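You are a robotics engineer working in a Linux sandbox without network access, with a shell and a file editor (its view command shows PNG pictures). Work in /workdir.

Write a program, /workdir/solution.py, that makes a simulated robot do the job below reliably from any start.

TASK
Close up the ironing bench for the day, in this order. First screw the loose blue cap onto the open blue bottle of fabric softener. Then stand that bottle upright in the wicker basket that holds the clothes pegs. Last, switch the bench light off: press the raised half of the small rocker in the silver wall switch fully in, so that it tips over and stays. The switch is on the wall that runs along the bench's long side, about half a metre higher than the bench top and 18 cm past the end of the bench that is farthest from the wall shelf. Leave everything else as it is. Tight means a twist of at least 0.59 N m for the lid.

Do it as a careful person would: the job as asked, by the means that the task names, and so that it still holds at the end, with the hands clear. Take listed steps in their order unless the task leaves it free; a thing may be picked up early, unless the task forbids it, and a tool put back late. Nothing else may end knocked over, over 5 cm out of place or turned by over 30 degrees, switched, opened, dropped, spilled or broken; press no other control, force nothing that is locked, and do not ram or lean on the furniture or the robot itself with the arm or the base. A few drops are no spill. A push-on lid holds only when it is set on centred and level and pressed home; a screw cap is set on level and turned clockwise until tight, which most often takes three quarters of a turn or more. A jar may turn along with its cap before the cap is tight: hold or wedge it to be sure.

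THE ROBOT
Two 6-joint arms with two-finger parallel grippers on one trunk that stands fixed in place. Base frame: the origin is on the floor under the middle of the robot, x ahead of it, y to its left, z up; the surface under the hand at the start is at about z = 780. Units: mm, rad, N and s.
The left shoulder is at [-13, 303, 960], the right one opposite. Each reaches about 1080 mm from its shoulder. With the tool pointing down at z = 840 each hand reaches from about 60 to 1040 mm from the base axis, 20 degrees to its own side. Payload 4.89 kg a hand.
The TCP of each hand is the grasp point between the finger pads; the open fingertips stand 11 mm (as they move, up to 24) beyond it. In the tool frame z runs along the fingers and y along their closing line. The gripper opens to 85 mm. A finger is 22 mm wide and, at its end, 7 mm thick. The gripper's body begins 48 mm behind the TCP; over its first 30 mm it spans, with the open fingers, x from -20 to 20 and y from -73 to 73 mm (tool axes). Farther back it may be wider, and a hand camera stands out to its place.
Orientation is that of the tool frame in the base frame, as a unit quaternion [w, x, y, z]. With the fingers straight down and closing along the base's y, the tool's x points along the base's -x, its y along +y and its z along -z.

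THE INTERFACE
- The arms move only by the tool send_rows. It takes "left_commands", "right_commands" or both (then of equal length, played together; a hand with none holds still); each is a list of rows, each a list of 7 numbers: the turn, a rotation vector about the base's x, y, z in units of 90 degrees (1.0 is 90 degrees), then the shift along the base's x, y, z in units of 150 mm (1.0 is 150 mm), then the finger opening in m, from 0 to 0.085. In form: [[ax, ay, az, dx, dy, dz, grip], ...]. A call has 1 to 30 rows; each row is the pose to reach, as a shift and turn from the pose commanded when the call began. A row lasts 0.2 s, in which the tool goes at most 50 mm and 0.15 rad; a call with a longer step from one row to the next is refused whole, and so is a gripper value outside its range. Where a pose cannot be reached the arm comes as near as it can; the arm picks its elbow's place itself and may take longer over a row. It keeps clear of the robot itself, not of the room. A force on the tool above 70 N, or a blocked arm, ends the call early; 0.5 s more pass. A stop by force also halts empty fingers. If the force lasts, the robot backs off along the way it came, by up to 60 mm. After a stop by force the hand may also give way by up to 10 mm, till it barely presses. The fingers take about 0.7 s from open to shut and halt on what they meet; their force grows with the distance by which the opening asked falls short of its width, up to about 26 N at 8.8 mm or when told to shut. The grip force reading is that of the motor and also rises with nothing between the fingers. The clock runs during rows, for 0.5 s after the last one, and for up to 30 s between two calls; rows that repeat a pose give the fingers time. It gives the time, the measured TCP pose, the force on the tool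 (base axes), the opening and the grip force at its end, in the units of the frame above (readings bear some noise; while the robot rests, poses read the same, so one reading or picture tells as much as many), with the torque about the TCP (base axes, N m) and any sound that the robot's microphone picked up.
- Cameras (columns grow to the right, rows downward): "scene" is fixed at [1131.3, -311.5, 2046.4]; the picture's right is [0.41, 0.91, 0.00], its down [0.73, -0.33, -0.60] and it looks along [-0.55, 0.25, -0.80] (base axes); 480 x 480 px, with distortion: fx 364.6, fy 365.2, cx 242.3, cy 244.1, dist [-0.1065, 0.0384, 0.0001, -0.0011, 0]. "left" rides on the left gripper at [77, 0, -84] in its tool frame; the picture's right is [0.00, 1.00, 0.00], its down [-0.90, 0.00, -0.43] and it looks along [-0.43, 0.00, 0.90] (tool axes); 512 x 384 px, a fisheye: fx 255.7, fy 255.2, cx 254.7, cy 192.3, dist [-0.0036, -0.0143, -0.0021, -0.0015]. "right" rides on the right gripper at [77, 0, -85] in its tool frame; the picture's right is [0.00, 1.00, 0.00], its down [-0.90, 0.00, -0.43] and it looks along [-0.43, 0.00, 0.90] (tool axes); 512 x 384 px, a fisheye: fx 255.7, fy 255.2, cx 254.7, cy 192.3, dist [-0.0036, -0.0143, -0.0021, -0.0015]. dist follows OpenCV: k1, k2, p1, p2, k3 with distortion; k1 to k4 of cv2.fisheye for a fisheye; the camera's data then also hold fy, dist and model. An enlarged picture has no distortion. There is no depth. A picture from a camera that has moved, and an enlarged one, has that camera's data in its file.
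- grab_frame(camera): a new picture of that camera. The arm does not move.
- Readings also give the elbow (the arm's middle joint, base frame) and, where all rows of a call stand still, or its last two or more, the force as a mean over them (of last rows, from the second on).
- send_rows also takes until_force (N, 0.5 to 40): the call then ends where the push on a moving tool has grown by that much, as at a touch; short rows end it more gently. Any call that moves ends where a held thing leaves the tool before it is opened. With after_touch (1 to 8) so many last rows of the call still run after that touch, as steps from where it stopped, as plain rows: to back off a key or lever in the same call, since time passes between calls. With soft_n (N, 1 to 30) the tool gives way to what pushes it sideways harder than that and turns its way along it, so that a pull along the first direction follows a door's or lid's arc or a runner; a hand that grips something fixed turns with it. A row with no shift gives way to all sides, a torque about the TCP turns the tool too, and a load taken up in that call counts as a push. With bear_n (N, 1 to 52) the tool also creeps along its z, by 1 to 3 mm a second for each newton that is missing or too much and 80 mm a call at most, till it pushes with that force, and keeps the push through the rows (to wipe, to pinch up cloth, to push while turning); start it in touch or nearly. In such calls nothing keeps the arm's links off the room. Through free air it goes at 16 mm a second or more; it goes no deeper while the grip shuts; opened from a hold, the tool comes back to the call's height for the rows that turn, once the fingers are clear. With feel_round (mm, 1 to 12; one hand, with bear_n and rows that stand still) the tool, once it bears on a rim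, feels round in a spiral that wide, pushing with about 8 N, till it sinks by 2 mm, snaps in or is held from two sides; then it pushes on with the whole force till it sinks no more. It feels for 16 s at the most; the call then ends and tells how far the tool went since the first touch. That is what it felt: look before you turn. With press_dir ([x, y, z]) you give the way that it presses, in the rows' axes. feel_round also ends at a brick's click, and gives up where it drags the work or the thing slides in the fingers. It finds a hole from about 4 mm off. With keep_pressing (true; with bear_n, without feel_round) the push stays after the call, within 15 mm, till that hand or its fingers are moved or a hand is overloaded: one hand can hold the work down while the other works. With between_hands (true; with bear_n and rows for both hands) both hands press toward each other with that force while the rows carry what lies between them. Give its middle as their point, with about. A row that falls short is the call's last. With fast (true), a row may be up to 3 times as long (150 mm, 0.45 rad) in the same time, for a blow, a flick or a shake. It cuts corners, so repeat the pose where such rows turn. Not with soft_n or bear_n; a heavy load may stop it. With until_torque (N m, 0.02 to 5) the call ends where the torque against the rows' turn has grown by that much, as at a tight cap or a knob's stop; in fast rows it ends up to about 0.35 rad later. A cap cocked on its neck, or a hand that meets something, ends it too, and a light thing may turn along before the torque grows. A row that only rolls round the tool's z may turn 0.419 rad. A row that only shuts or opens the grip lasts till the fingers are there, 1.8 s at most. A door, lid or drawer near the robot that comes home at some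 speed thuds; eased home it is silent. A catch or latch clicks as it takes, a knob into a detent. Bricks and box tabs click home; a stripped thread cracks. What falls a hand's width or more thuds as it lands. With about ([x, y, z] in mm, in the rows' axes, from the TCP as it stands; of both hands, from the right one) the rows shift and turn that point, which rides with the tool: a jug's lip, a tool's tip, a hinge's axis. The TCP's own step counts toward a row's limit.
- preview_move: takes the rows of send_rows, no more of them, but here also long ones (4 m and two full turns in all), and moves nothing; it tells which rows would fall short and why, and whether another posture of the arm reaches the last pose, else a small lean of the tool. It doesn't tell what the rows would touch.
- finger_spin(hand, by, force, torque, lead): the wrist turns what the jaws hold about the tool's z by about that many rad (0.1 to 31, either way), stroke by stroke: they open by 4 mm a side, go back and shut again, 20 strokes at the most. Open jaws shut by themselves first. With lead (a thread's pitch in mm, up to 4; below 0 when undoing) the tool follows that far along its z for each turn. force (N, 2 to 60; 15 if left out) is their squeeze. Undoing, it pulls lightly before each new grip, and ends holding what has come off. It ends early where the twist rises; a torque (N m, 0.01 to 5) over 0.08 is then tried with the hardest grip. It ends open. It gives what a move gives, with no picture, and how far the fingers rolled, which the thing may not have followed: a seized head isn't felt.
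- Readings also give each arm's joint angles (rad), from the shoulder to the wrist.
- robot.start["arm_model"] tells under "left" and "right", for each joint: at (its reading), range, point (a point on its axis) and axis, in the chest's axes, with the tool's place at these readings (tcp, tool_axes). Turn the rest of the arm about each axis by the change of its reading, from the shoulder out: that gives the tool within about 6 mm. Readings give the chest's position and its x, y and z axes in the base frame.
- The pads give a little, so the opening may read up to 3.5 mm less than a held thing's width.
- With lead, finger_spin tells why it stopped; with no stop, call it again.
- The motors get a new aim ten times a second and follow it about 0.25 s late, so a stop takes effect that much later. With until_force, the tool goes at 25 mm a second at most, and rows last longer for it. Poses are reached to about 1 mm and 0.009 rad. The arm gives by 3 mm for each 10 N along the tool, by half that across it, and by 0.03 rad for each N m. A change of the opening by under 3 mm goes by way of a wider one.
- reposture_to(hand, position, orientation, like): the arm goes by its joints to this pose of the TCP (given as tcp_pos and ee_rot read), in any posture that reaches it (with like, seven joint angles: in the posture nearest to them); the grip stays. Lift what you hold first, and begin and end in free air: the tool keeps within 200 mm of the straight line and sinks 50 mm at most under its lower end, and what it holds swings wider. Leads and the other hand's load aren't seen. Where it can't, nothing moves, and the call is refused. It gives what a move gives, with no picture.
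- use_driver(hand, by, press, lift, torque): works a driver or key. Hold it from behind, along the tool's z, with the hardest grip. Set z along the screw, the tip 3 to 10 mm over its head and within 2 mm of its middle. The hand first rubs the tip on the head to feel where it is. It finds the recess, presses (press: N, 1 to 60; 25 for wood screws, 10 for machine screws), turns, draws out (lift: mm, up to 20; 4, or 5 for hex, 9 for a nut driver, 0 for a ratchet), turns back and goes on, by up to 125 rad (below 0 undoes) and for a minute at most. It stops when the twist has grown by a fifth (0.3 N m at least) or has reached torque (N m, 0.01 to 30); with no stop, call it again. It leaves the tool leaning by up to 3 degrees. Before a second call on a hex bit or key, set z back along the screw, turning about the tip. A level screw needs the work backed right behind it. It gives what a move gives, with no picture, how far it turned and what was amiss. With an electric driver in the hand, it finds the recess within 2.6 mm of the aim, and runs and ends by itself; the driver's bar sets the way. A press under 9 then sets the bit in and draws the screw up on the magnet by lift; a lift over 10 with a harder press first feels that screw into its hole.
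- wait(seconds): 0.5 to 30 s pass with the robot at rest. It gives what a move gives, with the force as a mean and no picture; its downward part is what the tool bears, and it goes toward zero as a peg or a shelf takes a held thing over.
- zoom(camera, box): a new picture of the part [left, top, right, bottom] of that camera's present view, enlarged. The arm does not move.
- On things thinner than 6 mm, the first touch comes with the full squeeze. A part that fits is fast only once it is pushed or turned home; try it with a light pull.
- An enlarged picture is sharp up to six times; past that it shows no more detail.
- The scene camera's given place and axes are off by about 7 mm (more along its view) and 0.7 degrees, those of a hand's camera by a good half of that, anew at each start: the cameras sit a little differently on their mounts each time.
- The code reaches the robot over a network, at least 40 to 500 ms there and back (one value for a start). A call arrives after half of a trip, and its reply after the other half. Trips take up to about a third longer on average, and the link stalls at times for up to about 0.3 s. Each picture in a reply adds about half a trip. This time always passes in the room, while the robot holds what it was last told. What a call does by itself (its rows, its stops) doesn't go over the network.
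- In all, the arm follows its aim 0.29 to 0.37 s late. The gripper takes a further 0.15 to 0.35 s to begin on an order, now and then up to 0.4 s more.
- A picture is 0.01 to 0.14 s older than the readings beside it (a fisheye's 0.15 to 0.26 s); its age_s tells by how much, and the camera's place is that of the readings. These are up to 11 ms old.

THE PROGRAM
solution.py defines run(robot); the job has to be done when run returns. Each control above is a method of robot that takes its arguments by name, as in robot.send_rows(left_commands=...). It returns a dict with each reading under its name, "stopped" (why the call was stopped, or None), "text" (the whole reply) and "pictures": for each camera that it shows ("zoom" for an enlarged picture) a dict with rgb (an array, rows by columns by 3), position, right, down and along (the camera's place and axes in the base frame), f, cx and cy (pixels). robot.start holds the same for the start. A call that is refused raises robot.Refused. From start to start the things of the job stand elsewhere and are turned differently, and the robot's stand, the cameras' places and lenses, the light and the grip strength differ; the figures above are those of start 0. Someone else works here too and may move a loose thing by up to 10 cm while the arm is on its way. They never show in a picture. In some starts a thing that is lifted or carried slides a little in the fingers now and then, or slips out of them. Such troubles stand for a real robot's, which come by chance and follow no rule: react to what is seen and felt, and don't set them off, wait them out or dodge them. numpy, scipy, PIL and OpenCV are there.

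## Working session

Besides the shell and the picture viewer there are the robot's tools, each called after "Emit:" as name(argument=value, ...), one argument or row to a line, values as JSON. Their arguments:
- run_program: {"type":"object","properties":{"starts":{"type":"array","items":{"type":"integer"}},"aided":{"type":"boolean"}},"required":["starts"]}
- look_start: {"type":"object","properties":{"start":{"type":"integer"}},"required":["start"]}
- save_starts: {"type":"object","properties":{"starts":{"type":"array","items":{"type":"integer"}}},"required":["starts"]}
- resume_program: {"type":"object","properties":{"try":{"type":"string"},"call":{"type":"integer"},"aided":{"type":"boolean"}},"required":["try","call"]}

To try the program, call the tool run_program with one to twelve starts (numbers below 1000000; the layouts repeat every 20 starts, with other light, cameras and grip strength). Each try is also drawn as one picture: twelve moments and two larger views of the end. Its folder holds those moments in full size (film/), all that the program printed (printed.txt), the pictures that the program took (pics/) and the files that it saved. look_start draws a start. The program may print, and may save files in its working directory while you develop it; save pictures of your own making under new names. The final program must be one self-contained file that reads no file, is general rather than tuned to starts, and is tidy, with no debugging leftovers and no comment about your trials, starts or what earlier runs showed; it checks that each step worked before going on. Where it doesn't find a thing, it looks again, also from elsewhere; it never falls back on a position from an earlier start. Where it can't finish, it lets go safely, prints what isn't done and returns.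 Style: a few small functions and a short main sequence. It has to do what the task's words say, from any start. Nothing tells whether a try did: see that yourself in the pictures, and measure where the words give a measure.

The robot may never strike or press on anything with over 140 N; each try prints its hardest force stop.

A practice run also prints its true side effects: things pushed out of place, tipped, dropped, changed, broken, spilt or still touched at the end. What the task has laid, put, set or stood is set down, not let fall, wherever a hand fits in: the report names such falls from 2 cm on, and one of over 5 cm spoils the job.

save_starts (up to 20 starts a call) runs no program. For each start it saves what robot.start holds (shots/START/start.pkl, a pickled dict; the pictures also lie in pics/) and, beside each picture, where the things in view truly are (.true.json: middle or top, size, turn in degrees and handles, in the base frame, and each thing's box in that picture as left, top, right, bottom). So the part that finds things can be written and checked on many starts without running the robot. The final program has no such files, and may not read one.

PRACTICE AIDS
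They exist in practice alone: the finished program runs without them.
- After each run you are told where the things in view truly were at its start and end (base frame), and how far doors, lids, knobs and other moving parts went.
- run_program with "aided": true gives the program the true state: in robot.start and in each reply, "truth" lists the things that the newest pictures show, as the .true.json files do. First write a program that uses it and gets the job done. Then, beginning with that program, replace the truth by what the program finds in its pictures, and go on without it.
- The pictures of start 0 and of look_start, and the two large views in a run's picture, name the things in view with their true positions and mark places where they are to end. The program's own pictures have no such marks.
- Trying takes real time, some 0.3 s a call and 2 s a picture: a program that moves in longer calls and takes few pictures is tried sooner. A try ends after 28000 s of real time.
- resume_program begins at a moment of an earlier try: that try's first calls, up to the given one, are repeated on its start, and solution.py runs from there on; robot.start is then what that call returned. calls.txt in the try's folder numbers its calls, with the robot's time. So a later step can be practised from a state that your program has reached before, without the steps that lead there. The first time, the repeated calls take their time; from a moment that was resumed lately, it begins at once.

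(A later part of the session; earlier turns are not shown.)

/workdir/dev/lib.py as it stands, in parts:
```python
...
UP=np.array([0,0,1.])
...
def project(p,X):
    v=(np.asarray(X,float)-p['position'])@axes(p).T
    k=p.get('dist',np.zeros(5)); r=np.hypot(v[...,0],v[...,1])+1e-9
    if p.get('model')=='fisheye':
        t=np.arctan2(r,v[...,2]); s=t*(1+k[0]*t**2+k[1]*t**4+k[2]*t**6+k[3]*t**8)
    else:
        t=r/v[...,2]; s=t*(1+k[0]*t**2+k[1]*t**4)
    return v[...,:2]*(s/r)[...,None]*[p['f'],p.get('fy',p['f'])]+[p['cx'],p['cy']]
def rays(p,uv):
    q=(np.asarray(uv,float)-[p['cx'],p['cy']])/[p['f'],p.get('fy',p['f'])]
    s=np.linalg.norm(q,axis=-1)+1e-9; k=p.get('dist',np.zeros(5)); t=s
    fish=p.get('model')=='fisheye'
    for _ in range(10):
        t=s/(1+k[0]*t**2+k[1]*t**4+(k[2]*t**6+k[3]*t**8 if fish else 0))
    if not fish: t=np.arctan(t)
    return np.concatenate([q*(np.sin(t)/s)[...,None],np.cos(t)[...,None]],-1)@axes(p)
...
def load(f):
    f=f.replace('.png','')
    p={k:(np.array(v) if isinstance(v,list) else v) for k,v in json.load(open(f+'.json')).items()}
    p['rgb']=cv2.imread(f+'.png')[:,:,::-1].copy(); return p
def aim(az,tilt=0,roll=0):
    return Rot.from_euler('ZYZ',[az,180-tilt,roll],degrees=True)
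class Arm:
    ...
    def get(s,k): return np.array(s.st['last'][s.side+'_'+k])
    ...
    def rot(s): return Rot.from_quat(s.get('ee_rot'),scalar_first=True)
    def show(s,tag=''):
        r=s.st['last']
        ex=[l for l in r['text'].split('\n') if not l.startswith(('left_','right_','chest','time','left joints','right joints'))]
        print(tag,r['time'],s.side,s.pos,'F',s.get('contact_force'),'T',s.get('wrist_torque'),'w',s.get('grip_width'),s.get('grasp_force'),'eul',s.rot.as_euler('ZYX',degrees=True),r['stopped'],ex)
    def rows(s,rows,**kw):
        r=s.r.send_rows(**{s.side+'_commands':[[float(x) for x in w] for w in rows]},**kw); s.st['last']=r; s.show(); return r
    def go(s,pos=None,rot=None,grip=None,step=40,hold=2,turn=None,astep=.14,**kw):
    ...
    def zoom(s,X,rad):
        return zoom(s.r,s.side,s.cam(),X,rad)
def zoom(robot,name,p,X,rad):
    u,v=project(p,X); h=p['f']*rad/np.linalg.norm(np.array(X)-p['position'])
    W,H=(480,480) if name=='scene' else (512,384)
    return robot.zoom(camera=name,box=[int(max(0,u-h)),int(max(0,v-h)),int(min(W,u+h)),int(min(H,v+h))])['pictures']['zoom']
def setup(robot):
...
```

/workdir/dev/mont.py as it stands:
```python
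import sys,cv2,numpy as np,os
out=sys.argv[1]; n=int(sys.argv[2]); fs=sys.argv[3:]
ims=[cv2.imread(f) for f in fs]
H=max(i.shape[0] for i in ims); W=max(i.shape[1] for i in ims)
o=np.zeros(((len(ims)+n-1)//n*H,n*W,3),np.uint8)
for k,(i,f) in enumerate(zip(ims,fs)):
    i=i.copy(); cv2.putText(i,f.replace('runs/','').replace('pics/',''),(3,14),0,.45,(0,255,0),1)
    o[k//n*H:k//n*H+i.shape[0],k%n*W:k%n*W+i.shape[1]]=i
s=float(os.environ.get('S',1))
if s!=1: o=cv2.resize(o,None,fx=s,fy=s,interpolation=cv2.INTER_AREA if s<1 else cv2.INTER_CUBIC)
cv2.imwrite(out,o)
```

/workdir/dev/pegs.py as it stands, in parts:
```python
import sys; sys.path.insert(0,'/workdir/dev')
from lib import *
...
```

Emit:
run_program(
  starts=[13],
  aided=true,
)

```text
start 13: the program ran to its end; ended at 61 s after 27 calls; force stops 0; side effects: fabric softener is still touched; picture: runs/005_start13/film.png
truly, at the start (base frame, mm): fabric softener middle [680.0, -260.0, 918.0], turned 143.0 degrees; wicker basket middle [999.0, -274.0, 832.0], turned -135.0 degrees; bench light switch rocker middle [633.0, 378.0, 1343.0], turned to 7.0 degrees (shut -7.0, open 7.0)
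truly, at the end (base frame, mm): fabric softener middle [682.0, -259.0, 919.0], turned 143.0 degrees; wicker basket middle [999.0, -274.0, 832.0], turned -135.0 degrees; bench light switch rocker middle [633.0, 378.0, 1343.0], turned to 7.0 degrees (shut -7.0, open 7.0); lid middle [638.0, -311.0, 805.0], turned -61.0 degrees; clothes peg middle [919.0, -274.0, 800.0], turned -129.0 degrees; clothes peg middle [941.0, -279.0, 800.0], turned -122.0 degrees; clothes peg middle [960.0, -294.0, 800.0], turned -111.0 degrees; clothes peg middle [976.0, -315.0, 800.0], turned -122.0 degrees; clothes peg middle [989.0, -215.0, 800.0], turned -124.0 degrees; clothes peg middle [985.0, -343.0, 800.0], turned -137.0 degrees; clothes peg middle [1004.0, -227.0, 800.0], turned -128.0 degrees; clothes peg middle [1036.0, -276.0, 800.0], turned -143.0 degrees; clothes peg middle [1052.0, -237.0, 800.0], turned -176.0 degrees; clothes peg middle [1067.0, -279.0, 800.0], turned -143.0 degrees
truly, parts that move: bench light switch rocker turns from -7 (shut) to 7 (open) degrees: 7 at the start, 7 to 7 on the way, 7 at the end
9.55] None []
 34.3 right [ 680.3 -261.2 1078.5] F [-4.8  2.5  4.8] T [0.21 0.09 0.1 ] w 49.0 30.5 eul [154.23  -0.1  179.55] None []
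 36.2 right [ 680.5 -262.3 1078.5] F [-4.6  0.6  5.6] T [0.15 0.15 0.05] w 49.0 30.8 eul [125.59  -0.05 179.9 ] None []
 59.0 right [ 678.3 -265.1 1074.8] F [-0.7 -0.5 -0.1] T [-0.01 -0.01 -0.03] w 0.2 24.2 eul [-144.36    0.07 -179.86] the grip shut on nothing ['heard: thud', 'fingers rolled: 1.571', 'strokes: 2', 'stopped: the grip shut on nothing']
 59.0 left [ 659.6 -241.7  953.9] F [-0.6 -1.  -0.4] T [ 0.   -0.08  0.01] w 63.5 31.1 eul [142.92  60.06 179.71] the grip shut on nothing ['heard: thud', 'fingers rolled: 1.571', 'strokes: 2', 'stopped: the grip shut on nothing']
{'name': 'fabric softener', 'centre': [682.0, -259.0, 919.0], 'size': [112.0, 66.0, 263.0], 'yaw': 143.0, 'tilt': 1, 'foot_top_z': [787.0, 1051.0]}
{'name': 'wicker basket', 'centre': [999.0, -274.0, 832.0], 'size': [260.0, 190.0, 90.0], 'yaw': -135.0, 'tilt': 0, 'foot_top_z': [787.0, 877.0]}
{'name': 'bench light switch rocker', 'centre': [633.0, 378.0, 1343.0], 'handles': [[633.0, 379.0, 1323.0]], 'moves': 'turns', 'axis': [0.71, -0.71, 0.0], 'pivot': [634.0, 379.0, 1343.0], 'now': 7.0, 'shut_open': [-7.0, 7.0]}
{'name': 'lid', 'centre': [638.0, -311.0, 805.0], 'size': [50.0, 50.0, 36.0], 'yaw': -61.0, 'tilt': 0, 'foot_top_z': [787.0, 823.0]}
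 61.3 right [ 678.3 -265.1 1074.8] F [-0.7 -1.1  0.3] T [-0.04 -0.01  0.04] w 0.2 23.7 eul [-144.36    0.07 -179.86] the jaws are shut, and hold nothing ['fingers rolled: 0.0', 'strokes: 0', 'stopped: the jaws are shut, and hold nothing']
 61.3 left [ 659.6 -241.7  953.9] F [-0.8 -0.1  0.3] T [ 0.03 -0.07 -0.01] w 63.5 31.2 eul [142.92  60.06 179.71] the jaws are shut, and hold nothing ['fingers rolled: 0.0', 'strokes: 0', 'stopped: the jaws are shut, and hold nothing']
{'name': 'fabric softener', 'centre': [682.0, -259.0, 919.0], 'size': [112.0, 66.0, 263.0], 'yaw': 143.0, 'tilt': 1, 'foot_top_z': [787.0, 1051.0]}
{'name': 'wicker basket', 'centre': [999.0, -274.0, 832.0], 'size': [260.0, 190.0, 90.0], 'yaw': -135.0, 'tilt': 0, 'foot_top_z': [787.0, 877.0]}
{'name': 'bench light switch rocker', 'centre': [633.0, 378.0, 1343.0], 'handles': [[633.0, 379.0, 1323.0]], 'moves': 'turns', 'axis': [0.71, -0.71, 0.0], 'pivot': [634.0, 379.0, 1343.0], 'now': 7.0, 'shut_open': [-7.0, 7.0]}
{'name': 'lid', 'centre': [638.0, -311.0, 805.0], 'size': [50.0, 50.0, 36.0], 'yaw': -61.0, 'tilt': 0, 'foot_top_z': [787.0, 823.0]}
```

```bash
cd /workdir; grep -v -e basket -e rocker runs/005_start13/printed.txt | head -20; S=.8 python3 dev/mont.py v/a.png 3 $(ls runs/005_start13/pics/*zoom.png | head -6)
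```

```text
 3.9 left [ 575.4 -182.3 1008.2] F [ 0.3 -0.3 -0.4] T [ 0.03 -0.01  0.  ] w 85.0 0.0 eul [142.69  59.96 179.75] None []
 6.2 left [ 659.1 -241.6  953.5] F [ 0.2 -0.4  0.2] T [-0.04  0.02  0.  ] w 85.0 0.1 eul [142.84  59.89 180.  ] None []
 8.6 left [ 658.8 -241.4  954. ] F [-0.8 -2.9  2.7] T [-0.08 -0.01 -0.04] w 63.5 30.1 eul [ 143.25   60.15 -179.72] None []
 13.3 right [ 721.8 -550.8  950.9] F [-1.3  0.2 -0.4] T [-0.01 -0.05 -0.04] w 85.2 0.1 eul [180.   0. 180.] None []
 15.9 right [ 720.  -551.5  808.2] F [-0.1  0.6 -0.2] T [ 0.01 -0.01 -0.01] w 85.2 0.0 eul [180.   0. 180.] None []
 18.7 right [ 719.9 -551.5  808.3] F [0.2 1.2 0. ] T [0.   0.01 0.  ] w 49.0 30.3 eul [180.   0. 180.] None []
 21.4 right [ 722.3 -553.3 1111.2] F [-0.5  0.8 -0.2] T [0.01 0.01 0.02] w 49.0 30.3 eul [180.   0. 180.] None []
 24.1 right [ 676.9 -259.6 1108. ] F [-0.3 -0.5  0.3] T [ 0.   -0.01  0.01] w 49.0 30.3 eul [-120.1    -0.26  179.98] None []
 25.8 right [ 680.7 -261.5 1077.8] F [-1.5  0.7  6.7] T [ 0.02 -0.03  0.01] w 49.0 30.1 eul [-120.      0.67  179.99] None []
 27.0 right [ 680.9 -261.4 1077.8] F [-1.7  0.5  1.7] T [0.03 0.03 0.02] w 49.0 30.5 eul [-120.      0.71 -179.85] stopped in row 1 (right hand): the force on the tool changed by as much as was asked; the commanded pose now lies on the row's line, as far along as the tool got ["stopped in row 1 (right hand): the force on the tool changed by as much as was asked; the commanded pose now lies on the row's line, as far along as the tool got"]
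 28.5 right [ 680.7 -262.  1078. ] F [-1.4  2.8  0.6] T [0.07 0.05 0.  ] w 49.0 30.6 eul [-120.      0.36 -179.93] None []
{'name': 'fabric softener', 'centre': [682.0, -260.0, 919.0], 'size': [112.0, 66.0, 263.0], 'yaw': 143.0, 'tilt': 1, 'foot_top_z': [787.0, 1051.0]}
{'name': 'lid', 'centre': [681.0, -261.0, 1068.0], 'size': [50.0, 50.0, 36.0], 'yaw': 105.0, 'tilt': 1, 'foot_top_z': [1049.0, 1086.0]}
 30.5 right [ 680.6 -261.2 1078. ] F [-3.4  2.3  6.3] T [0.22 0.07 0.07] w 49.0 29.7 eul [-148.42    0.28  179.84] None []
 32.4 right [ 680.  -261.2 1078.3] F [-3.8  2.1  4.6] T [0.16 0.04 0.09] w 49.0 30.2 eul [-177.14    0.24  179.55] None []
 34.3 right [ 680.3 -261.2 1078.5] F [-4.8  2.5  4.8] T [0.21 0.09 0.1 ] w 49.0 30.5 eul [154.23  -0.1  179.55] None []
 36.2 right [ 680.5 -262.3 1078.5] F [-4.6  0.6  5.6] T [0.15 0.15 0.05] w 49.0 30.8 eul [125.59  -0.05 179.9 ] None []
 59.0 right [ 678.3 -265.1 1074.8] F [-0.7 -0.5 -0.1] T [-0.01 -0.01 -0.03] w 0.2 24.2 eul [-144.36    0.07 -179.86] the grip shut on nothing ['heard: thud', 'fingers rolled: 1.571', 'strokes: 2', 'stopped: the grip shut on nothing']
 59.0 left [ 659.6 -241.7  953.9] F [-0.6 -1.  -0.4] T [ 0.   -0.08  0.01] w 63.5 31.1 eul [142.92  60.06 179.71] the grip shut on nothing ['heard: thud', 'fingers rolled: 1.571', 'strokes: 2', 'stopped: the grip shut on nothing']
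{'name': 'fabric softener', 'centre': [682.0, -259.0, 919.0], 'size': [112.0, 66.0, 263.0], 'yaw': 143.0, 'tilt': 1, 'foot_top_z': [787.0, 1051.0]}
```

View /workdir/v/a.png

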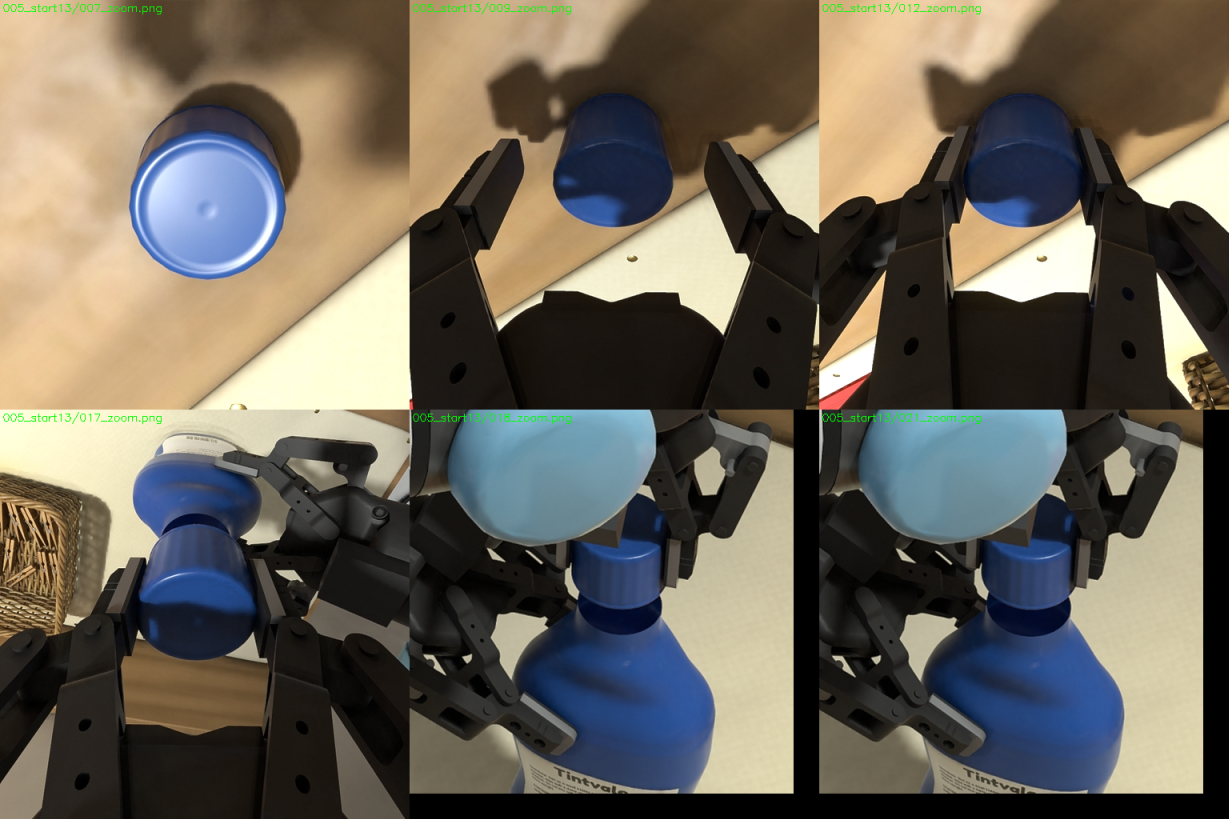

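```bash
cd /workdir; sed -n 13,18p runs/005_start13/calls.txt; cat >> dev/lib.py <<'E'
def truth(robot,cam='right'):
    for t in robot.grab_frame(camera=cam).get('truth',[]):
        if t['name'] in('lid','fabric softener'): print('   ',t['name'],t['centre'],t['yaw'],t['tilt'],t['foot_top_z'],{k:v for k,v in t.items() if k not in('name','centre','yaw','tilt','foot_top_z','size')})
E
cat > dev/e4.py <<'E'
def run(robot):
    L,R=setup(robot)
    B=np.array([680,-260,0.])
    R.go(B+1085*UP,aim(90),hold=4)
    R.go(B+1030*UP,until_force=3)
    R.rows([[0,0,0,0,0,0,0]]*3,bear_n=10,feel_round=6)
    truth(robot); L.show()
    for i in range(9):
        r=R.go(turn=[0,0,-.5],bear_n=6,until_torque=.5,hold=0)
        if r['stopped']: break
    truth(robot); L.show()
E
cat dev/lib.py dev/e4.py > solution.py
```

```text
13 25.9 s zoom
14 25.9 s zoom
15 27.0 s send_rows
16 28.5 s send_rows
17 28.5 s zoom
18 28.6 s grab_frame
```

Emit:
resume_program(
  try="005_start13",
  call=15,
  aided=true,
)

```text
start 13: the program ran to its end; ended at 52 s after 14 calls; force stops 0; side effects: fabric softener is still touched; fabric softener/cap is still touched; picture: runs/006_start13/film.png
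truly, at the start (base frame, mm): fabric softener middle [680.0, -260.0, 918.0], turned 143.0 degrees; wicker basket middle [999.0, -274.0, 832.0], turned -135.0 degrees; bench light switch rocker middle [633.0, 378.0, 1343.0], turned to 7.0 degrees (shut -7.0, open 7.0)
truly, at the end (base frame, mm): fabric softener middle [682.0, -259.0, 919.0], turned 142.0 degrees; wicker basket middle [999.0, -274.0, 832.0], turned -135.0 degrees; bench light switch rocker middle [633.0, 378.0, 1343.0], turned to 7.0 degrees (shut -7.0, open 7.0); lid middle [682.0, -259.0, 1036.0], turned -120.0 degrees; clothes peg middle [919.0, -274.0, 800.0], turned -129.0 degrees; clothes peg middle [941.0, -279.0, 800.0], turned -122.0 degrees; clothes peg middle [960.0, -294.0, 800.0], turned -111.0 degrees; clothes peg middle [976.0, -315.0, 800.0], turned -122.0 degrees; clothes peg middle [989.0, -215.0, 800.0], turned -124.0 degrees; clothes peg middle [985.0, -343.0, 800.0], turned -137.0 degrees; clothes peg middle [1004.0, -227.0, 800.0], turned -128.0 degrees; clothes peg middle [1036.0, -276.0, 800.0], turned -143.0 degrees; clothes peg middle [1052.0, -237.0, 800.0], turned -176.0 degrees; clothes peg middle [1067.0, -279.0, 800.0], turned -143.0 degrees
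truly, parts that move: bench light switch rocker turns from -7 (shut) to 7 (open) degrees: 7 at the start, 7 to 7 on the way, 7 at the end
topped in row 3 (right hand): it sank and bears again, or is held from two sides; the commanded pose is now the measured one']
    fabric softener [682.0, -259.0, 919.0] 143.0 1 [787.0, 1051.0] {}
    lid [683.0, -259.0, 1039.0] 135.0 1 [1020.0, 1057.0] {}
 37.6 left [ 659.3 -241.8  954.1] F [-1.  -1.1 -0.5] T [ 0.05 -0.09 -0.09] w 63.8 30.8 eul [142.83  59.89 179.7 ] stopped in row 3 (right hand): it sank and bears again, or is held from two sides; the commanded pose is now the measured one ['the right tool went since the first touch: [2.6, -0.5, -29.2]', 'stopped in row 3 (right hand): it sank and bears again, or is held from two sides; the commanded pose is now the measured one']
 39.2 right [ 682.8 -260.2 1048.4] F [-2.1 -0.1  4.5] T [-0.07 -0.02  0.08] w 49.4 30.0 eul [-118.66   -0.47  179.45] None []
 40.7 right [ 682.3 -260.4 1048.1] F [-2.6  1.4  4.4] T [-0.37  0.    0.07] w 49.4 30.2 eul [-147.01   -0.37  179.65] None []
 42.1 right [ 682.4 -260.1 1047.9] F [-3.9  1.8  4.8] T [-0.3   0.06  0.06] w 49.4 30.1 eul [-175.87   -0.45  179.87] None []
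 43.6 right [ 682.1 -259.7 1047.6] F [-3.5  2.   5.2] T [-0.36  0.13  0.07] w 49.1 30.2 eul [155.63  -0.47 179.98] None []
 45.1 right [ 682.3 -259.6 1047.3] F [-3.7  3.   5.4] T [-0.48  0.52  0.07] w 49.1 29.9 eul [ 126.77   -0.46 -179.9 ] None []
 46.8 right [ 682.1 -259.1 1046.6] F [-2.6  2.2  5.3] T [-0.16  0.56  0.04] w 49.1 30.5 eul [ 98.19  -0.16 179.99] None []
 48.3 right [ 682.4 -259.1 1046.2] F [-2.3  3.8  6.2] T [0.07 0.63 0.07] w 49.1 29.8 eul [  69.8    -0.13 -179.81] None []
 49.8 right [ 682.7 -259.1 1045.7] F [-1.6  3.   5.4] T [0.21 0.56 0.07] w 49.1 31.4 eul [  41.11   -0.12 -179.68] None []
 51.5 right [ 683.  -259.  1045.4] F [-0.2 -0.2  0.3] T [ 0.03 -0.03 -0.19] w 49.1 30.2 eul [  14.25   -0.37 -179.82] stopped in row 4 (right hand): the torque grew by the amount asked; the commanded pose is now the measured one ['stopped in row 4 (right hand): the torque grew by the amount asked; the commanded pose is now the measured one']
    fabric softener [682.0, -259.0, 919.0] 142.0 0 [787.0, 1050.0] {}
    lid [682.0, -259.0, 1036.0] -120.0 0 [1018.0, 1054.0] {}
 51.5 left [ 658.9 -241.6  953.6] F [-1.6 -0.2  0.5] T [0.03 0.07 0.17] w 63.8 31.2 eul [141.59  60.06 179.06] stopped in row 4 (right hand): the torque grew by the amount asked; the commanded pose is now the measured one ['stopped in row 4 (right hand): the torque grew by the amount asked; the commanded pose is now the measured one']
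```

```bash
cd /workdir; cat runs/006_start13/calls.txt | tail -16; head -3 runs/006_start13/printed.txt | cut -c1-200; python3 - <<'E'
import re
s=open('dev/lib.py').read()
s=s.replace("'chest','time','left joints','right joints')","'chest','time','left joints','right joints','stopped in')").replace("r['stopped'],ex)","str(r['stopped'])[:75],ex)")
open('dev/lib.py','w').write(s)
E
cat > dev/e5.py <<'E'
def run(robot):
    L,R=setup(robot)
    for i in range(14):
        r=R.rows([[0,0,-1/90,0,0,0,0]]*3)
        print('      L',L.get('wrist_torque'),L.rot.as_euler('ZYX',degrees=True))
        if R.get('wrist_torque')[2]>.8: break
    truth(robot)
    R.rows([[0,0,3/90,0,0,0,0]]*3)
    L.go(grip=85,hold=4)
    L.go(L.pos-L.rot.apply([0,0,150]))
    L.go([380,75,1300],aim(-20))
    R.go(grip=85,hold=4)
    truth(robot)
    P=R.pos
    R.go(P+60*UP)
    R.go(rot=aim(-80))
    R.go(rot=aim(9,45))
    R.go(P-5*UP)
    R.go(grip=0,hold=4)
    R.go(P+130*UP,step=15)
    truth(robot)
    K=np.array([999,-274,P[2]])
    R.go(K+130*UP,step=15)
    truth(robot)
    R.go(K+35*UP,step=15)
    R.go(K-5*UP,until_force=5)
    R.go()
    truth(robot)
    R.go(grip=85,hold=4)
    R.go(R.pos-R.rot.apply([0,0,150]))
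    truth(robot)
E
cat dev/lib.py dev/e5.py > solution.py
```

```text
14 25.9 s zoom
15 27.0 s send_rows
16 29.3 s send_rows
17 30.5 s send_rows
18 37.6 s send_rows
19 37.7 s grab_frame
20 39.2 s send_rows
21 40.7 s send_rows
22 42.1 s send_rows
23 43.6 s send_rows
24 45.1 s send_rows
25 46.8 s send_rows
26 48.3 s send_rows
27 49.8 s send_rows
28 51.5 s send_rows
29 51.5 s grab_frame
 29.3 right [ 680.9 -259.8 1084.1] F [ 0.4  0.2 -0.2] T [-0.06  0.01  0.  ] w 49.2 30.0 eul [-90.    -0.41 179.59] None []
 30.5 right [ 680.6 -260.  1078.2] F [-0.2 -0.2  1.9] T [-0.04 -0.07  0.03] w 49.2 30.2 eul [-90.    -0.41 179.59] stopped in row 1 (right hand): the force on the tool changed by as much as was asked;
 37.6 right [ 683.5 -260.3 1048.6] F [ 0.9  1.1 -0.4] T [ 0.09 -0.07 -0.01] w 49.2 30.7 eul [-90.    -0.32 179.19] stopped in row 3 (right hand): it sank and bears again, or is held from two sides; th
```

Emit:
resume_program(
  try="006_start13",
  call=28,
  aided=true,
)

```text
start 13: the program ran to its end; ended at 103 s after 30 calls; force stops 0; side effects: none; picture: runs/007_start13/film.png
truly, at the start (base frame, mm): fabric softener middle [680.0, -260.0, 918.0], turned 143.0 degrees; wicker basket middle [999.0, -274.0, 832.0], turned -135.0 degrees; bench light switch rocker middle [633.0, 378.0, 1343.0], turned to 7.0 degrees (shut -7.0, open 7.0)
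truly, at the end (base frame, mm): fabric softener middle [999.0, -274.0, 936.0], turned 144.0 degrees; wicker basket middle [999.0, -274.0, 832.0], turned -135.0 degrees; bench light switch rocker middle [633.0, 378.0, 1343.0], turned to 7.0 degrees (shut -7.0, open 7.0); lid middle [999.0, -274.0, 1054.0], turned -123.0 degrees; clothes peg middle [919.0, -274.0, 800.0], turned -129.0 degrees; clothes peg middle [941.0, -279.0, 800.0], turned -122.0 degrees; clothes peg middle [960.0, -294.0, 800.0], turned -111.0 degrees; clothes peg middle [976.0, -315.0, 800.0], turned -122.0 degrees; clothes peg middle [985.0, -343.0, 800.0], turned -137.0 degrees; clothes peg middle [989.0, -215.0, 800.0], turned -124.0 degrees; clothes peg middle [1004.0, -227.0, 800.0], turned -128.0 degrees
truly, parts that move: bench light switch rocker turns from -7 (shut) to 7 (open) degrees: 7 at the start, 7 to 7 on the way, 7 at the end
l [141.06  60.09 178.89] None []
 69.6 left [ 377.9   77.6 1301.6] F [0.3 0.1 0.3] T [ 0.   -0.01 -0.02] w 85.2 0.0 eul [159.96  -0.06 179.66] None []
 71.8 right [ 683.1 -258.8 1045.5] F [-0.1  0.1  0. ] T [-0.04  0.02 -0.01] w 85.2 0.1 eul [  10.91   -0.35 -179.92] None []
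    fabric softener [682.0, -259.0, 918.0] 144.0 0 [787.0, 1050.0] {}
    lid [682.0, -259.0, 1036.0] -123.0 0 [1018.0, 1054.0] {}
 73.4 right [ 683.5 -260.2 1106.4] F [ 0.5 -0.6 -0.5] T [-0.02  0.02 -0.01] w 85.2 0.1 eul [  10.91   -0.35 -179.92] None []
 76.9 right [ 683.  -259.7 1105.7] F [-0.1  1.  -0.3] T [ 0.03 -0.03 -0.03] w 85.2 0.1 eul [ 99.57  -0.07 179.91] None []
 80.6 right [ 682.8 -259.3 1105.9] F [ 0.  -0.1  0.8] T [ 0.02 -0.02 -0.02] w 85.2 0.1 eul [-170.93   45.19 -179.7 ] None []
 82.1 right [ 682.4 -258.  1042.3] F [-0.5 -0.4  0.2] T [0.   0.03 0.02] w 85.2 0.0 eul [-170.93   45.19 -179.7 ] None []
 84.6 right [ 682.2 -258.4 1042.5] F [ 0.3 -0.4  2.8] T [ 0.02 -0.01  0.  ] w 48.9 30.0 eul [-170.92   45.29 -179.69] None []
 87.5 right [ 683.8 -258.2 1173.6] F [-0.3  0.4 -6. ] T [-0.03 -0.01  0.01] w 48.9 30.5 eul [-170.93   45.19 -179.7 ] None []
    fabric softener [683.0, -258.0, 1049.0] 144.0 0 [918.0, 1181.0] {}
    lid [684.0, -258.0, 1166.0] -123.0 0 [1148.0, 1185.0] {}
 93.0 right [ 999.3 -275.  1174.7] F [ 0.3 -0.4 -6.5] T [ 0.01 -0.02 -0.02] w 48.9 30.7 eul [-170.93   45.19 -179.7 ] None []
    fabric softener [999.0, -275.0, 1051.0] 144.0 0 [919.0, 1182.0] {}
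    lid [999.0, -275.0, 1168.0] -123.0 0 [1150.0, 1186.0] {}
 95.6 right [ 999.7 -273.6 1080.6] F [ 0.2 -0.1 -6.1] T [ 0.01 -0.03  0.03] w 48.9 30.8 eul [-170.93   45.19 -179.7 ] None []
 97.5 right [ 999.3 -273.8 1060.5] F [-0.1 -1.  -4.3] T [ 0.01 -0.05  0.04] w 48.9 31.0 eul [-170.93   45.19 -179.7 ] stopped in row 2 (right hand): the force on the tool changed by as much as  []
 98.8 right [ 999.4 -273.8 1060.7] F [-0.1  0.7 -5.9] T [-0.01 -0.05 -0.02] w 48.9 30.3 eul [-170.93   45.19 -179.7 ] None []
    fabric softener [999.0, -274.0, 937.0] 144.0 0 [805.0, 1068.0] {}
    lid [999.0, -274.0, 1054.0] -123.0 0 [1036.0, 1072.0] {}
 101.1 right [ 999.4 -273.8 1060.7] F [-0.7  0.1  0.2] T [0.   0.01 0.03] w 85.4 0.0 eul [-170.93   45.19 -179.7 ] None []
 103.0 right [ 892.5 -291.1 1163.6] F [-0.2 -1.1  0.3] T [0.02 0.03 0.01] w 85.4 0.1 eul [-170.93   45.19 -179.7 ] None []
    fabric softener [999.0, -274.0, 936.0] 144.0 0 [805.0, 1068.0] {}
    lid [999.0, -274.0, 1054.0] -123.0 0 [1035.0, 1072.0] {}
```

```bash
cd /workdir; head -22 runs/007_start13/printed.txt | cut -c1-200; python3 dev/mont.py v/a.png 4 runs/004_start{0,1,2,3,7,8,10,13}/pics/003_zoom.png;  S=.7 python3 dev/mont.py v/a.png 1 v/a.png
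```

```text
 52.7 right [ 682.9 -258.8 1045.6] F [ 0.2  0.  -0.2] T [ 0.02 -0.02 -0.11] w 49.2 29.3 eul [  14.01   -0.37 -179.81] None []
      L [ 0.   -0.02  0.12] [141.44  60.13 179.1 ]
 54.0 right [ 682.9 -258.7 1045.6] F [ 0.3 -0.7  0. ] T [-0.02  0.    0.33] w 49.2 30.0 eul [  12.97   -0.38 -179.7 ] None []
      L [ 0.   -0.01 -0.29] [140.69  60.06 178.97]
 55.3 right [ 682.8 -258.9 1045.5] F [ 0.2 -1.4  2. ] T [0.01 0.02 0.63] w 49.2 30.5 eul [  12.29   -0.25 -179.8 ] None []
      L [ 0.   -0.04 -0.52] [140.32  60.03 179.05]
 56.6 right [ 682.8 -259.  1045.5] F [-0.4 -0.8  0.2] T [-0.05  0.05  0.69] w 49.2 29.8 eul [  11.36   -0.24 -179.91] None []
      L [ 0.03 -0.06 -0.62] [140.02  60.15 178.83]
 57.9 right [ 682.8 -259.1 1045.5] F [-0.4  0.1 -0.8] T [-0.01  0.01  0.79] w 49.2 29.7 eul [  10.21   -0.24 -179.91] None []
      L [ 0.15  0.   -0.69] [139.98  60.07 178.98]
 59.1 right [ 682.8 -259.2 1045.4] F [-0.8 -1.3  0.5] T [0.07 0.01 0.76] w 49.2 30.1 eul [   8.83   -0.24 -179.9 ] None []
      L [-0.05 -0.08 -0.76] [139.98  60.07 178.98]
 60.4 right [ 683.3 -258.8 1045.4] F [-1.8 -2.   0.7] T [-0.02  0.06  0.86] w 49.2 29.8 eul [  7.68   0.   180.  ] None []
      L [-0.04  0.03 -0.73] [140.28  60.13 179.27]
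    fabric softener [682.0, -259.0, 919.0] 141.0 0 [787.0, 1050.0] {}
    lid [682.0, -259.0, 1036.0] -126.0 0 [1018.0, 1054.0] {}
 62.1 right [ 683.4 -258.8 1045.3] F [-0.5  1.3  0.1] T [-0.03  0.02 -0.61] w 49.2 29.8 eul [  10.1    -0.01 -179.89] None []
 64.4 left [ 659.2 -241.4  953.5] F [ 0.  -0.2 -0.5] T [ 0.03 -0.02  0.01] w 85.2 0.0 eul [141.06  60.09 178.89] None []
 66.3 left [ 556.5 -161.8 1027.6] F [ 0.2  0.5 -0.6] T [-0.04  0.03  0.01] w 85.2 0.0 eul [141.06  60.09 178.89] None []
 69.6 left [ 377.9   77.6 1301.6] F [0.3 0.1 0.3] T [ 0.   -0.01 -0.02] w 85.2 0.0 eul [159.96  -0.06 179.66] None []
 71.8 right [ 683.1 -258.8 1045.5] F [-0.1  0.1  0. ] T [-0.04  0.02 -0.01] w 85.2 0.1 eul [  10.91   -0.35 -179.92] None []
    fabric softener [682.0, -259.0, 918.0] 144.0 0 [787.0, 1050.0] {}
```

View /workdir/v/a.png

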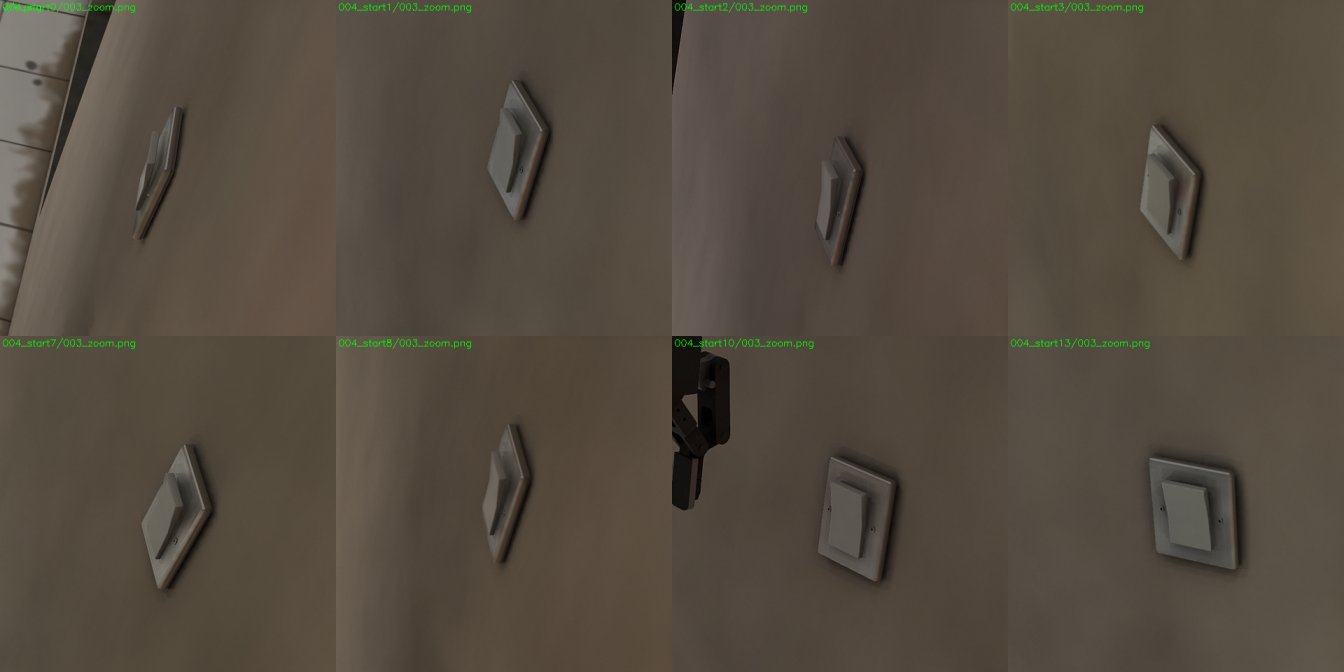

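Emit:
save_starts(
  starts=[20,21,22,23,24,25,26,27,28,29,30,31,32,33,34,35,36,37,38,39],
)

```text
shots/20: start.pkl, pics/000_scene.true.json, pics/000_right.true.json, pics/000_left.true.json
shots/21: start.pkl, pics/000_scene.true.json, pics/000_right.true.json, pics/000_left.true.json
shots/22: start.pkl, pics/000_scene.true.json, pics/000_right.true.json, pics/000_left.true.json
shots/23: start.pkl, pics/000_scene.true.json, pics/000_right.true.json, pics/000_left.true.json
shots/24: start.pkl, pics/000_scene.true.json, pics/000_right.true.json, pics/000_left.true.json
shots/25: start.pkl, pics/000_scene.true.json, pics/000_right.true.json, pics/000_left.true.json
shots/26: start.pkl, pics/000_scene.true.json, pics/000_right.true.json, pics/000_left.true.json
shots/27: start.pkl, pics/000_scene.true.json, pics/000_right.true.json, pics/000_left.true.json
shots/28: start.pkl, pics/000_scene.true.json, pics/000_right.true.json, pics/000_left.true.json
shots/29: start.pkl, pics/000_scene.true.json, pics/000_right.true.json, pics/000_left.true.json
shots/30: start.pkl, pics/000_scene.true.json, pics/000_right.true.json, pics/000_left.true.json
shots/31: start.pkl, pics/000_scene.true.json, pics/000_right.true.json, pics/000_left.true.json
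shots/32: start.pkl, pics/000_scene.true.json, pics/000_right.true.json, pics/000_left.true.json
shots/33: start.pkl, pics/000_scene.true.json, pics/000_right.true.json, pics/000_left.true.json
shots/34: start.pkl, pics/000_scene.true.json, pics/000_right.true.json, pics/000_left.true.json
shots/35: start.pkl, pics/000_scene.true.json, pics/000_right.true.json, pics/000_left.true.json
shots/36: start.pkl, pics/000_scene.true.json, pics/000_right.true.json, pics/000_left.true.json
shots/37: start.pkl, pics/000_scene.true.json, pics/000_right.true.json, pics/000_left.true.json
shots/38: start.pkl, pics/000_scene.true.json, pics/000_right.true.json, pics/000_left.true.json
shots/39: start.pkl, pics/000_scene.true.json, pics/000_right.true.json, pics/000_left.true.json
```

```bash
cd /workdir; cat >> dev/lib.py <<'E'
def shot(s):
    import pickle
    d=pickle.load(open(f'/workdir/shots/{s}/start.pkl','rb')); T={}
    for c in ('scene','left','right'):
        for t in json.load(open(f'/workdir/shots/{s}/pics/000_{c}.true.json'))['things']: T[t['name'].split()[-1]]=t
    return d,T
E
cat > dev/ortho.py <<'E'
import sys; sys.path.insert(0,'/workdir/dev')
from lib import *
out=[];acc=[]
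for s in range(40):
    d,T=shot(s); S=np.array(T['rocker']['centre']); t=np.array(T['rocker']['axis']); t/=np.linalg.norm(t); n=np.cross(UP,t)
    a,b=np.meshgrid(np.arange(-100,1500,2.),np.arange(100,-900,-2.))
    X=S*[1,1,0]+a[...,None]*t+b[...,None]*n+787*UP
    p=d['pictures']['scene']; uv=project(p,X).astype(np.float32)
    im=cv2.remap(p['rgb'],uv[...,0],uv[...,1],cv2.INTER_LINEAR)[:,:,::-1].astype(np.float32)
    im[im.sum(-1)==0]=np.nan; acc.append(im)
m=np.nan_to_num(np.nanmedian(np.array(acc),0)).astype(np.uint8).copy()
for x in range(0,1500,100): cv2.line(m,((x+100)//2,0),((x+100)//2,500),(0,255,0)); cv2.putText(m,str(x),((x+100)//2,10),0,.4,(255,255,255))
for y in range(0,900,100): cv2.line(m,(0,(y+100)//2),(800,(y+100)//2),(0,255,0)); cv2.putText(m,str(y),(0,(y+100)//2),0,.4,(255,255,255))
sm=[cv2.resize(shot(s)[0]['pictures']['scene']['rgb'][:,:,::-1],(200,200),interpolation=cv2.INTER_AREA) for s in (18,19,20,22,27,30,36,39)]
cv2.imwrite('v/a.png',np.vstack([m,np.hstack(sm[:4]),np.hstack(sm[4:])]))
def tri(obs):
    A=0;b=0
    for s,uv in obs:
        p=shot(s)[0]['pictures']['scene']; r=rays(p,uv); M=np.eye(3)-np.outer(r,r); A=A+M; b=b+M@p['position']
    return np.linalg.solve(A,b)
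print('head',tri([(0,(177,37)),(5,(154,48)),(7,(203,43)),(10,(141,79)),(12,(216,53))]))
print('mast foot',tri([(0,(193,195)),(5,(177,208)),(7,(209,202)),(10,(156,248)),(12,(217,215))]))
E
python3 dev/ortho.py 2>&1 | grep -v Warn
```

```text
  m=np.nan_to_num(np.nanmedian(np.array(acc),0)).astype(np.uint8).copy()
head [ -67.99   16.96 1553.36]
mast foot [-59.33 -14.21 823.99]
```

View /workdir/v/a.png

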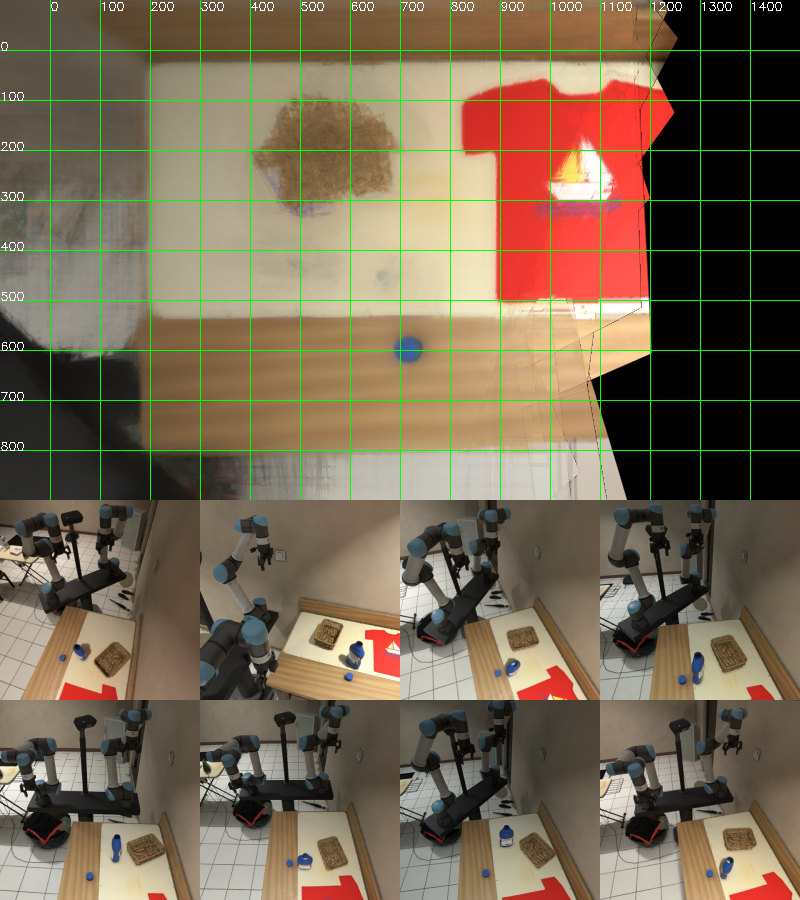

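```bash
cd /workdir; cat > dev/e6.py <<'E'
def run(robot):
    L,R=setup(robot)
    for i in range(24):
        r=R.rows([[0,0,-2/90,0,0,0,0]]*3)
        if i%6==5: truth(robot)
        if 'crack' in r['text']: break
    R.go(grip=85,hold=4)
    R.go(R.pos+150*UP)
    L.go(grip=85,hold=4)
    L.go(L.pos-L.rot.apply([0,0,150]))
    L.go([380,75,1300],aim(-20))
    S=np.array([633,378,1343.]); n=np.array([1,1,0])/2**.5
    def view(A,X,az,tilt,dist,rad,roll=0):
        r=aim(az,tilt,roll); look=r.apply([-.3,0,.95])
        A.go(X-look*dist-r.apply([77,0,-84]),r); A.zoom(X,rad)
    view(L,S,45,45,250,80)
    view(L,S,45,70,250,80)
    view(L,S,0,70,250,80)
    view(L,S,85,60,250,80)
    r=aim(45,70); tip=r.apply([-11,0,24])
    L.go(S-20*UP-40*n-tip,r,grip=0,hold=5)
    L.zoom(S,80)
    robot.grab_frame(camera='scene')
    L.go(S-20*UP-20*n-tip)
    for i in range(24):
        x=L.rows([[0,0,0,*(n/150),0]]*3)
        if np.linalg.norm(L.get('contact_force'))>14: break
    view(L,S,45,70,250,80)
    L.go(grip=85,hold=4); L.zoom(S,80)
    view(L,S,0,70,250,80)
    robot.grab_frame(camera='scene')
E
cat dev/lib.py dev/e6.py > solution.py
```

```text
(no output)
```

Emit:
resume_program(
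  try="006_start13",
  call=28,
  aided=true,
)

```text
start 13: the program ran to its end; ended at 149 s after 76 calls; force stops 1, the hardest at 423 N; side effects: none; picture: runs/009_start13/film.png
truly, at the start (base frame, mm): fabric softener middle [680.0, -260.0, 918.0], turned 143.0 degrees; wicker basket middle [999.0, -274.0, 832.0], turned -135.0 degrees; bench light switch rocker middle [633.0, 378.0, 1343.0], turned to 7.0 degrees (shut -7.0, open 7.0)
truly, at the end (base frame, mm): fabric softener middle [685.0, -232.0, 918.0], turned 142.0 degrees; wicker basket middle [999.0, -274.0, 832.0], turned -135.0 degrees; bench light switch rocker middle [633.0, 378.0, 1343.0], turned to 7.0 degrees (shut -7.0, open 7.0); lid middle [685.0, -232.0, 1036.0], turned -124.0 degrees
truly, parts that move: bench light switch rocker turns from -7 (shut) to 7 (open) degrees: 7 at the start, 7 to 7 on the way, 7 at the end
[ 606.8  352.6 1322.5] F [-0.3 -0.2  0.8] T [-0.01  0.01  0.02] w 0.0 22.3 eul [-128.34   64.29 -175.11] None []
 120.3 left [ 607.7  352.3 1322.4] F [ 0.  -0.5 -0.9] T [ 0.01  0.01 -0.03] w 0.0 22.2 eul [-128.34   64.29 -175.11] None []
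 121.6 left [ 609.2  353.1 1322.4] F [ 0.1 -0.2 -0.5] T [ 0.01  0.   -0.03] w 0.0 23.0 eul [-128.15   64.33 -174.81] None []
 122.8 left [ 609.2  354.  1322.4] F [-0.2 -0.5 -0.6] T [0.   0.01 0.03] w 0.0 22.9 eul [-128.15   64.33 -174.81] None []
 124.1 left [ 610.6  354.6 1322.3] F [ 0.1  0.3 -0.9] T [0.01 0.   0.01] w 0.0 22.6 eul [-128.34   64.29 -175.11] None []
 125.4 left [ 610.5  355.5 1323.2] F [ 0.3 -0.5  0.2] T [ 0.04 -0.03  0.  ] w 0.0 22.4 eul [-128.15   64.33 -174.81] None []
 126.7 left [ 611.7  355.4 1323.2] F [ 0.2 -0.4 -0.4] T [-0.02  0.    0.02] w 0.0 22.7 eul [-128.34   64.29 -175.11] None []
 128.0 left [ 612.   356.4 1323.1] F [ 1.5 -0.3  0.5] T [ 0.    0.03 -0.02] w 0.0 22.5 eul [-128.15   64.33 -174.81] None []
 129.3 left [ 612.3  357.4 1322.1] F [0.  0.5 0.7] T [-0.01  0.03 -0.02] w 0.0 22.6 eul [-128.15   64.33 -174.81] None []
 130.6 left [ 613.5  358.  1322.1] F [ 0.9 -0.8 -0.3] T [-0.01 -0.01  0.03] w 0.0 22.2 eul [-128.15   64.33 -174.81] None []
 131.8 left [ 614.7  358.6 1322.2] F [ 0.2  1.1 -0.2] T [-0.03 -0.01  0.  ] w 0.0 22.4 eul [-128.15   64.33 -174.81] None []
 133.1 left [ 615.   359.2 1322.4] F [ 0.3 -0.7  0.6] T [ 0.03  0.03 -0.02] w 0.0 22.2 eul [-128.15   64.33 -174.81] None []
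 134.4 left [ 615.   359.2 1322.4] F [-3.2 -1.1 -0.9] T [-0.01 -0.02  0.05] w 0.0 22.5 eul [-128.34   64.29 -175.11] None []
 135.7 left [ 615.   359.2 1322.4] F [-4.3 -4.5 -0.7] T [-0.03  0.02  0.02] w 0.0 22.1 eul [-128.34   64.29 -175.11] None []
 137.0 left [ 615.   359.3 1322.5] F [-5.6 -5.7 -2. ] T [-0.01  0.09 -0.03] w 0.0 22.7 eul [-128.44   64.24 -175.18] None []
 138.3 left [ 615.   359.3 1322.5] F [-9.3 -8.8 -0.2] T [-0.04  0.03  0.06] w 0.0 20.8 eul [-128.44   64.24 -175.18] None []
 140.1 left [ 534.   279.3 1397.2] F [ 0.   0.4 -0.1] T [-0.01  0.03 -0.04] w 0.0 22.2 eul [-134.69   70.1  -179.53] None []
 144.4 left [ 608.6  314.3 1407.6] F [ 12.1  17.5 -33. ] T [ 0.43 -2.54 -1.86] w 74.1 0.0 eul [-101.85   63.55 -162.88] stopped in row 4 (left hand): the force on the tool passed its limit at 423 ['stops so far: 1, the hardest at 423 N']
 149.2 left [ 591.9  383.8 1076.4] F [-1.5 -1.5  0.4] T [0.06 0.   0.01] w 85.6 0.2 eul [122.82  58.8  122.06] None ['stops so far: 1, the hardest at 423 N']
```

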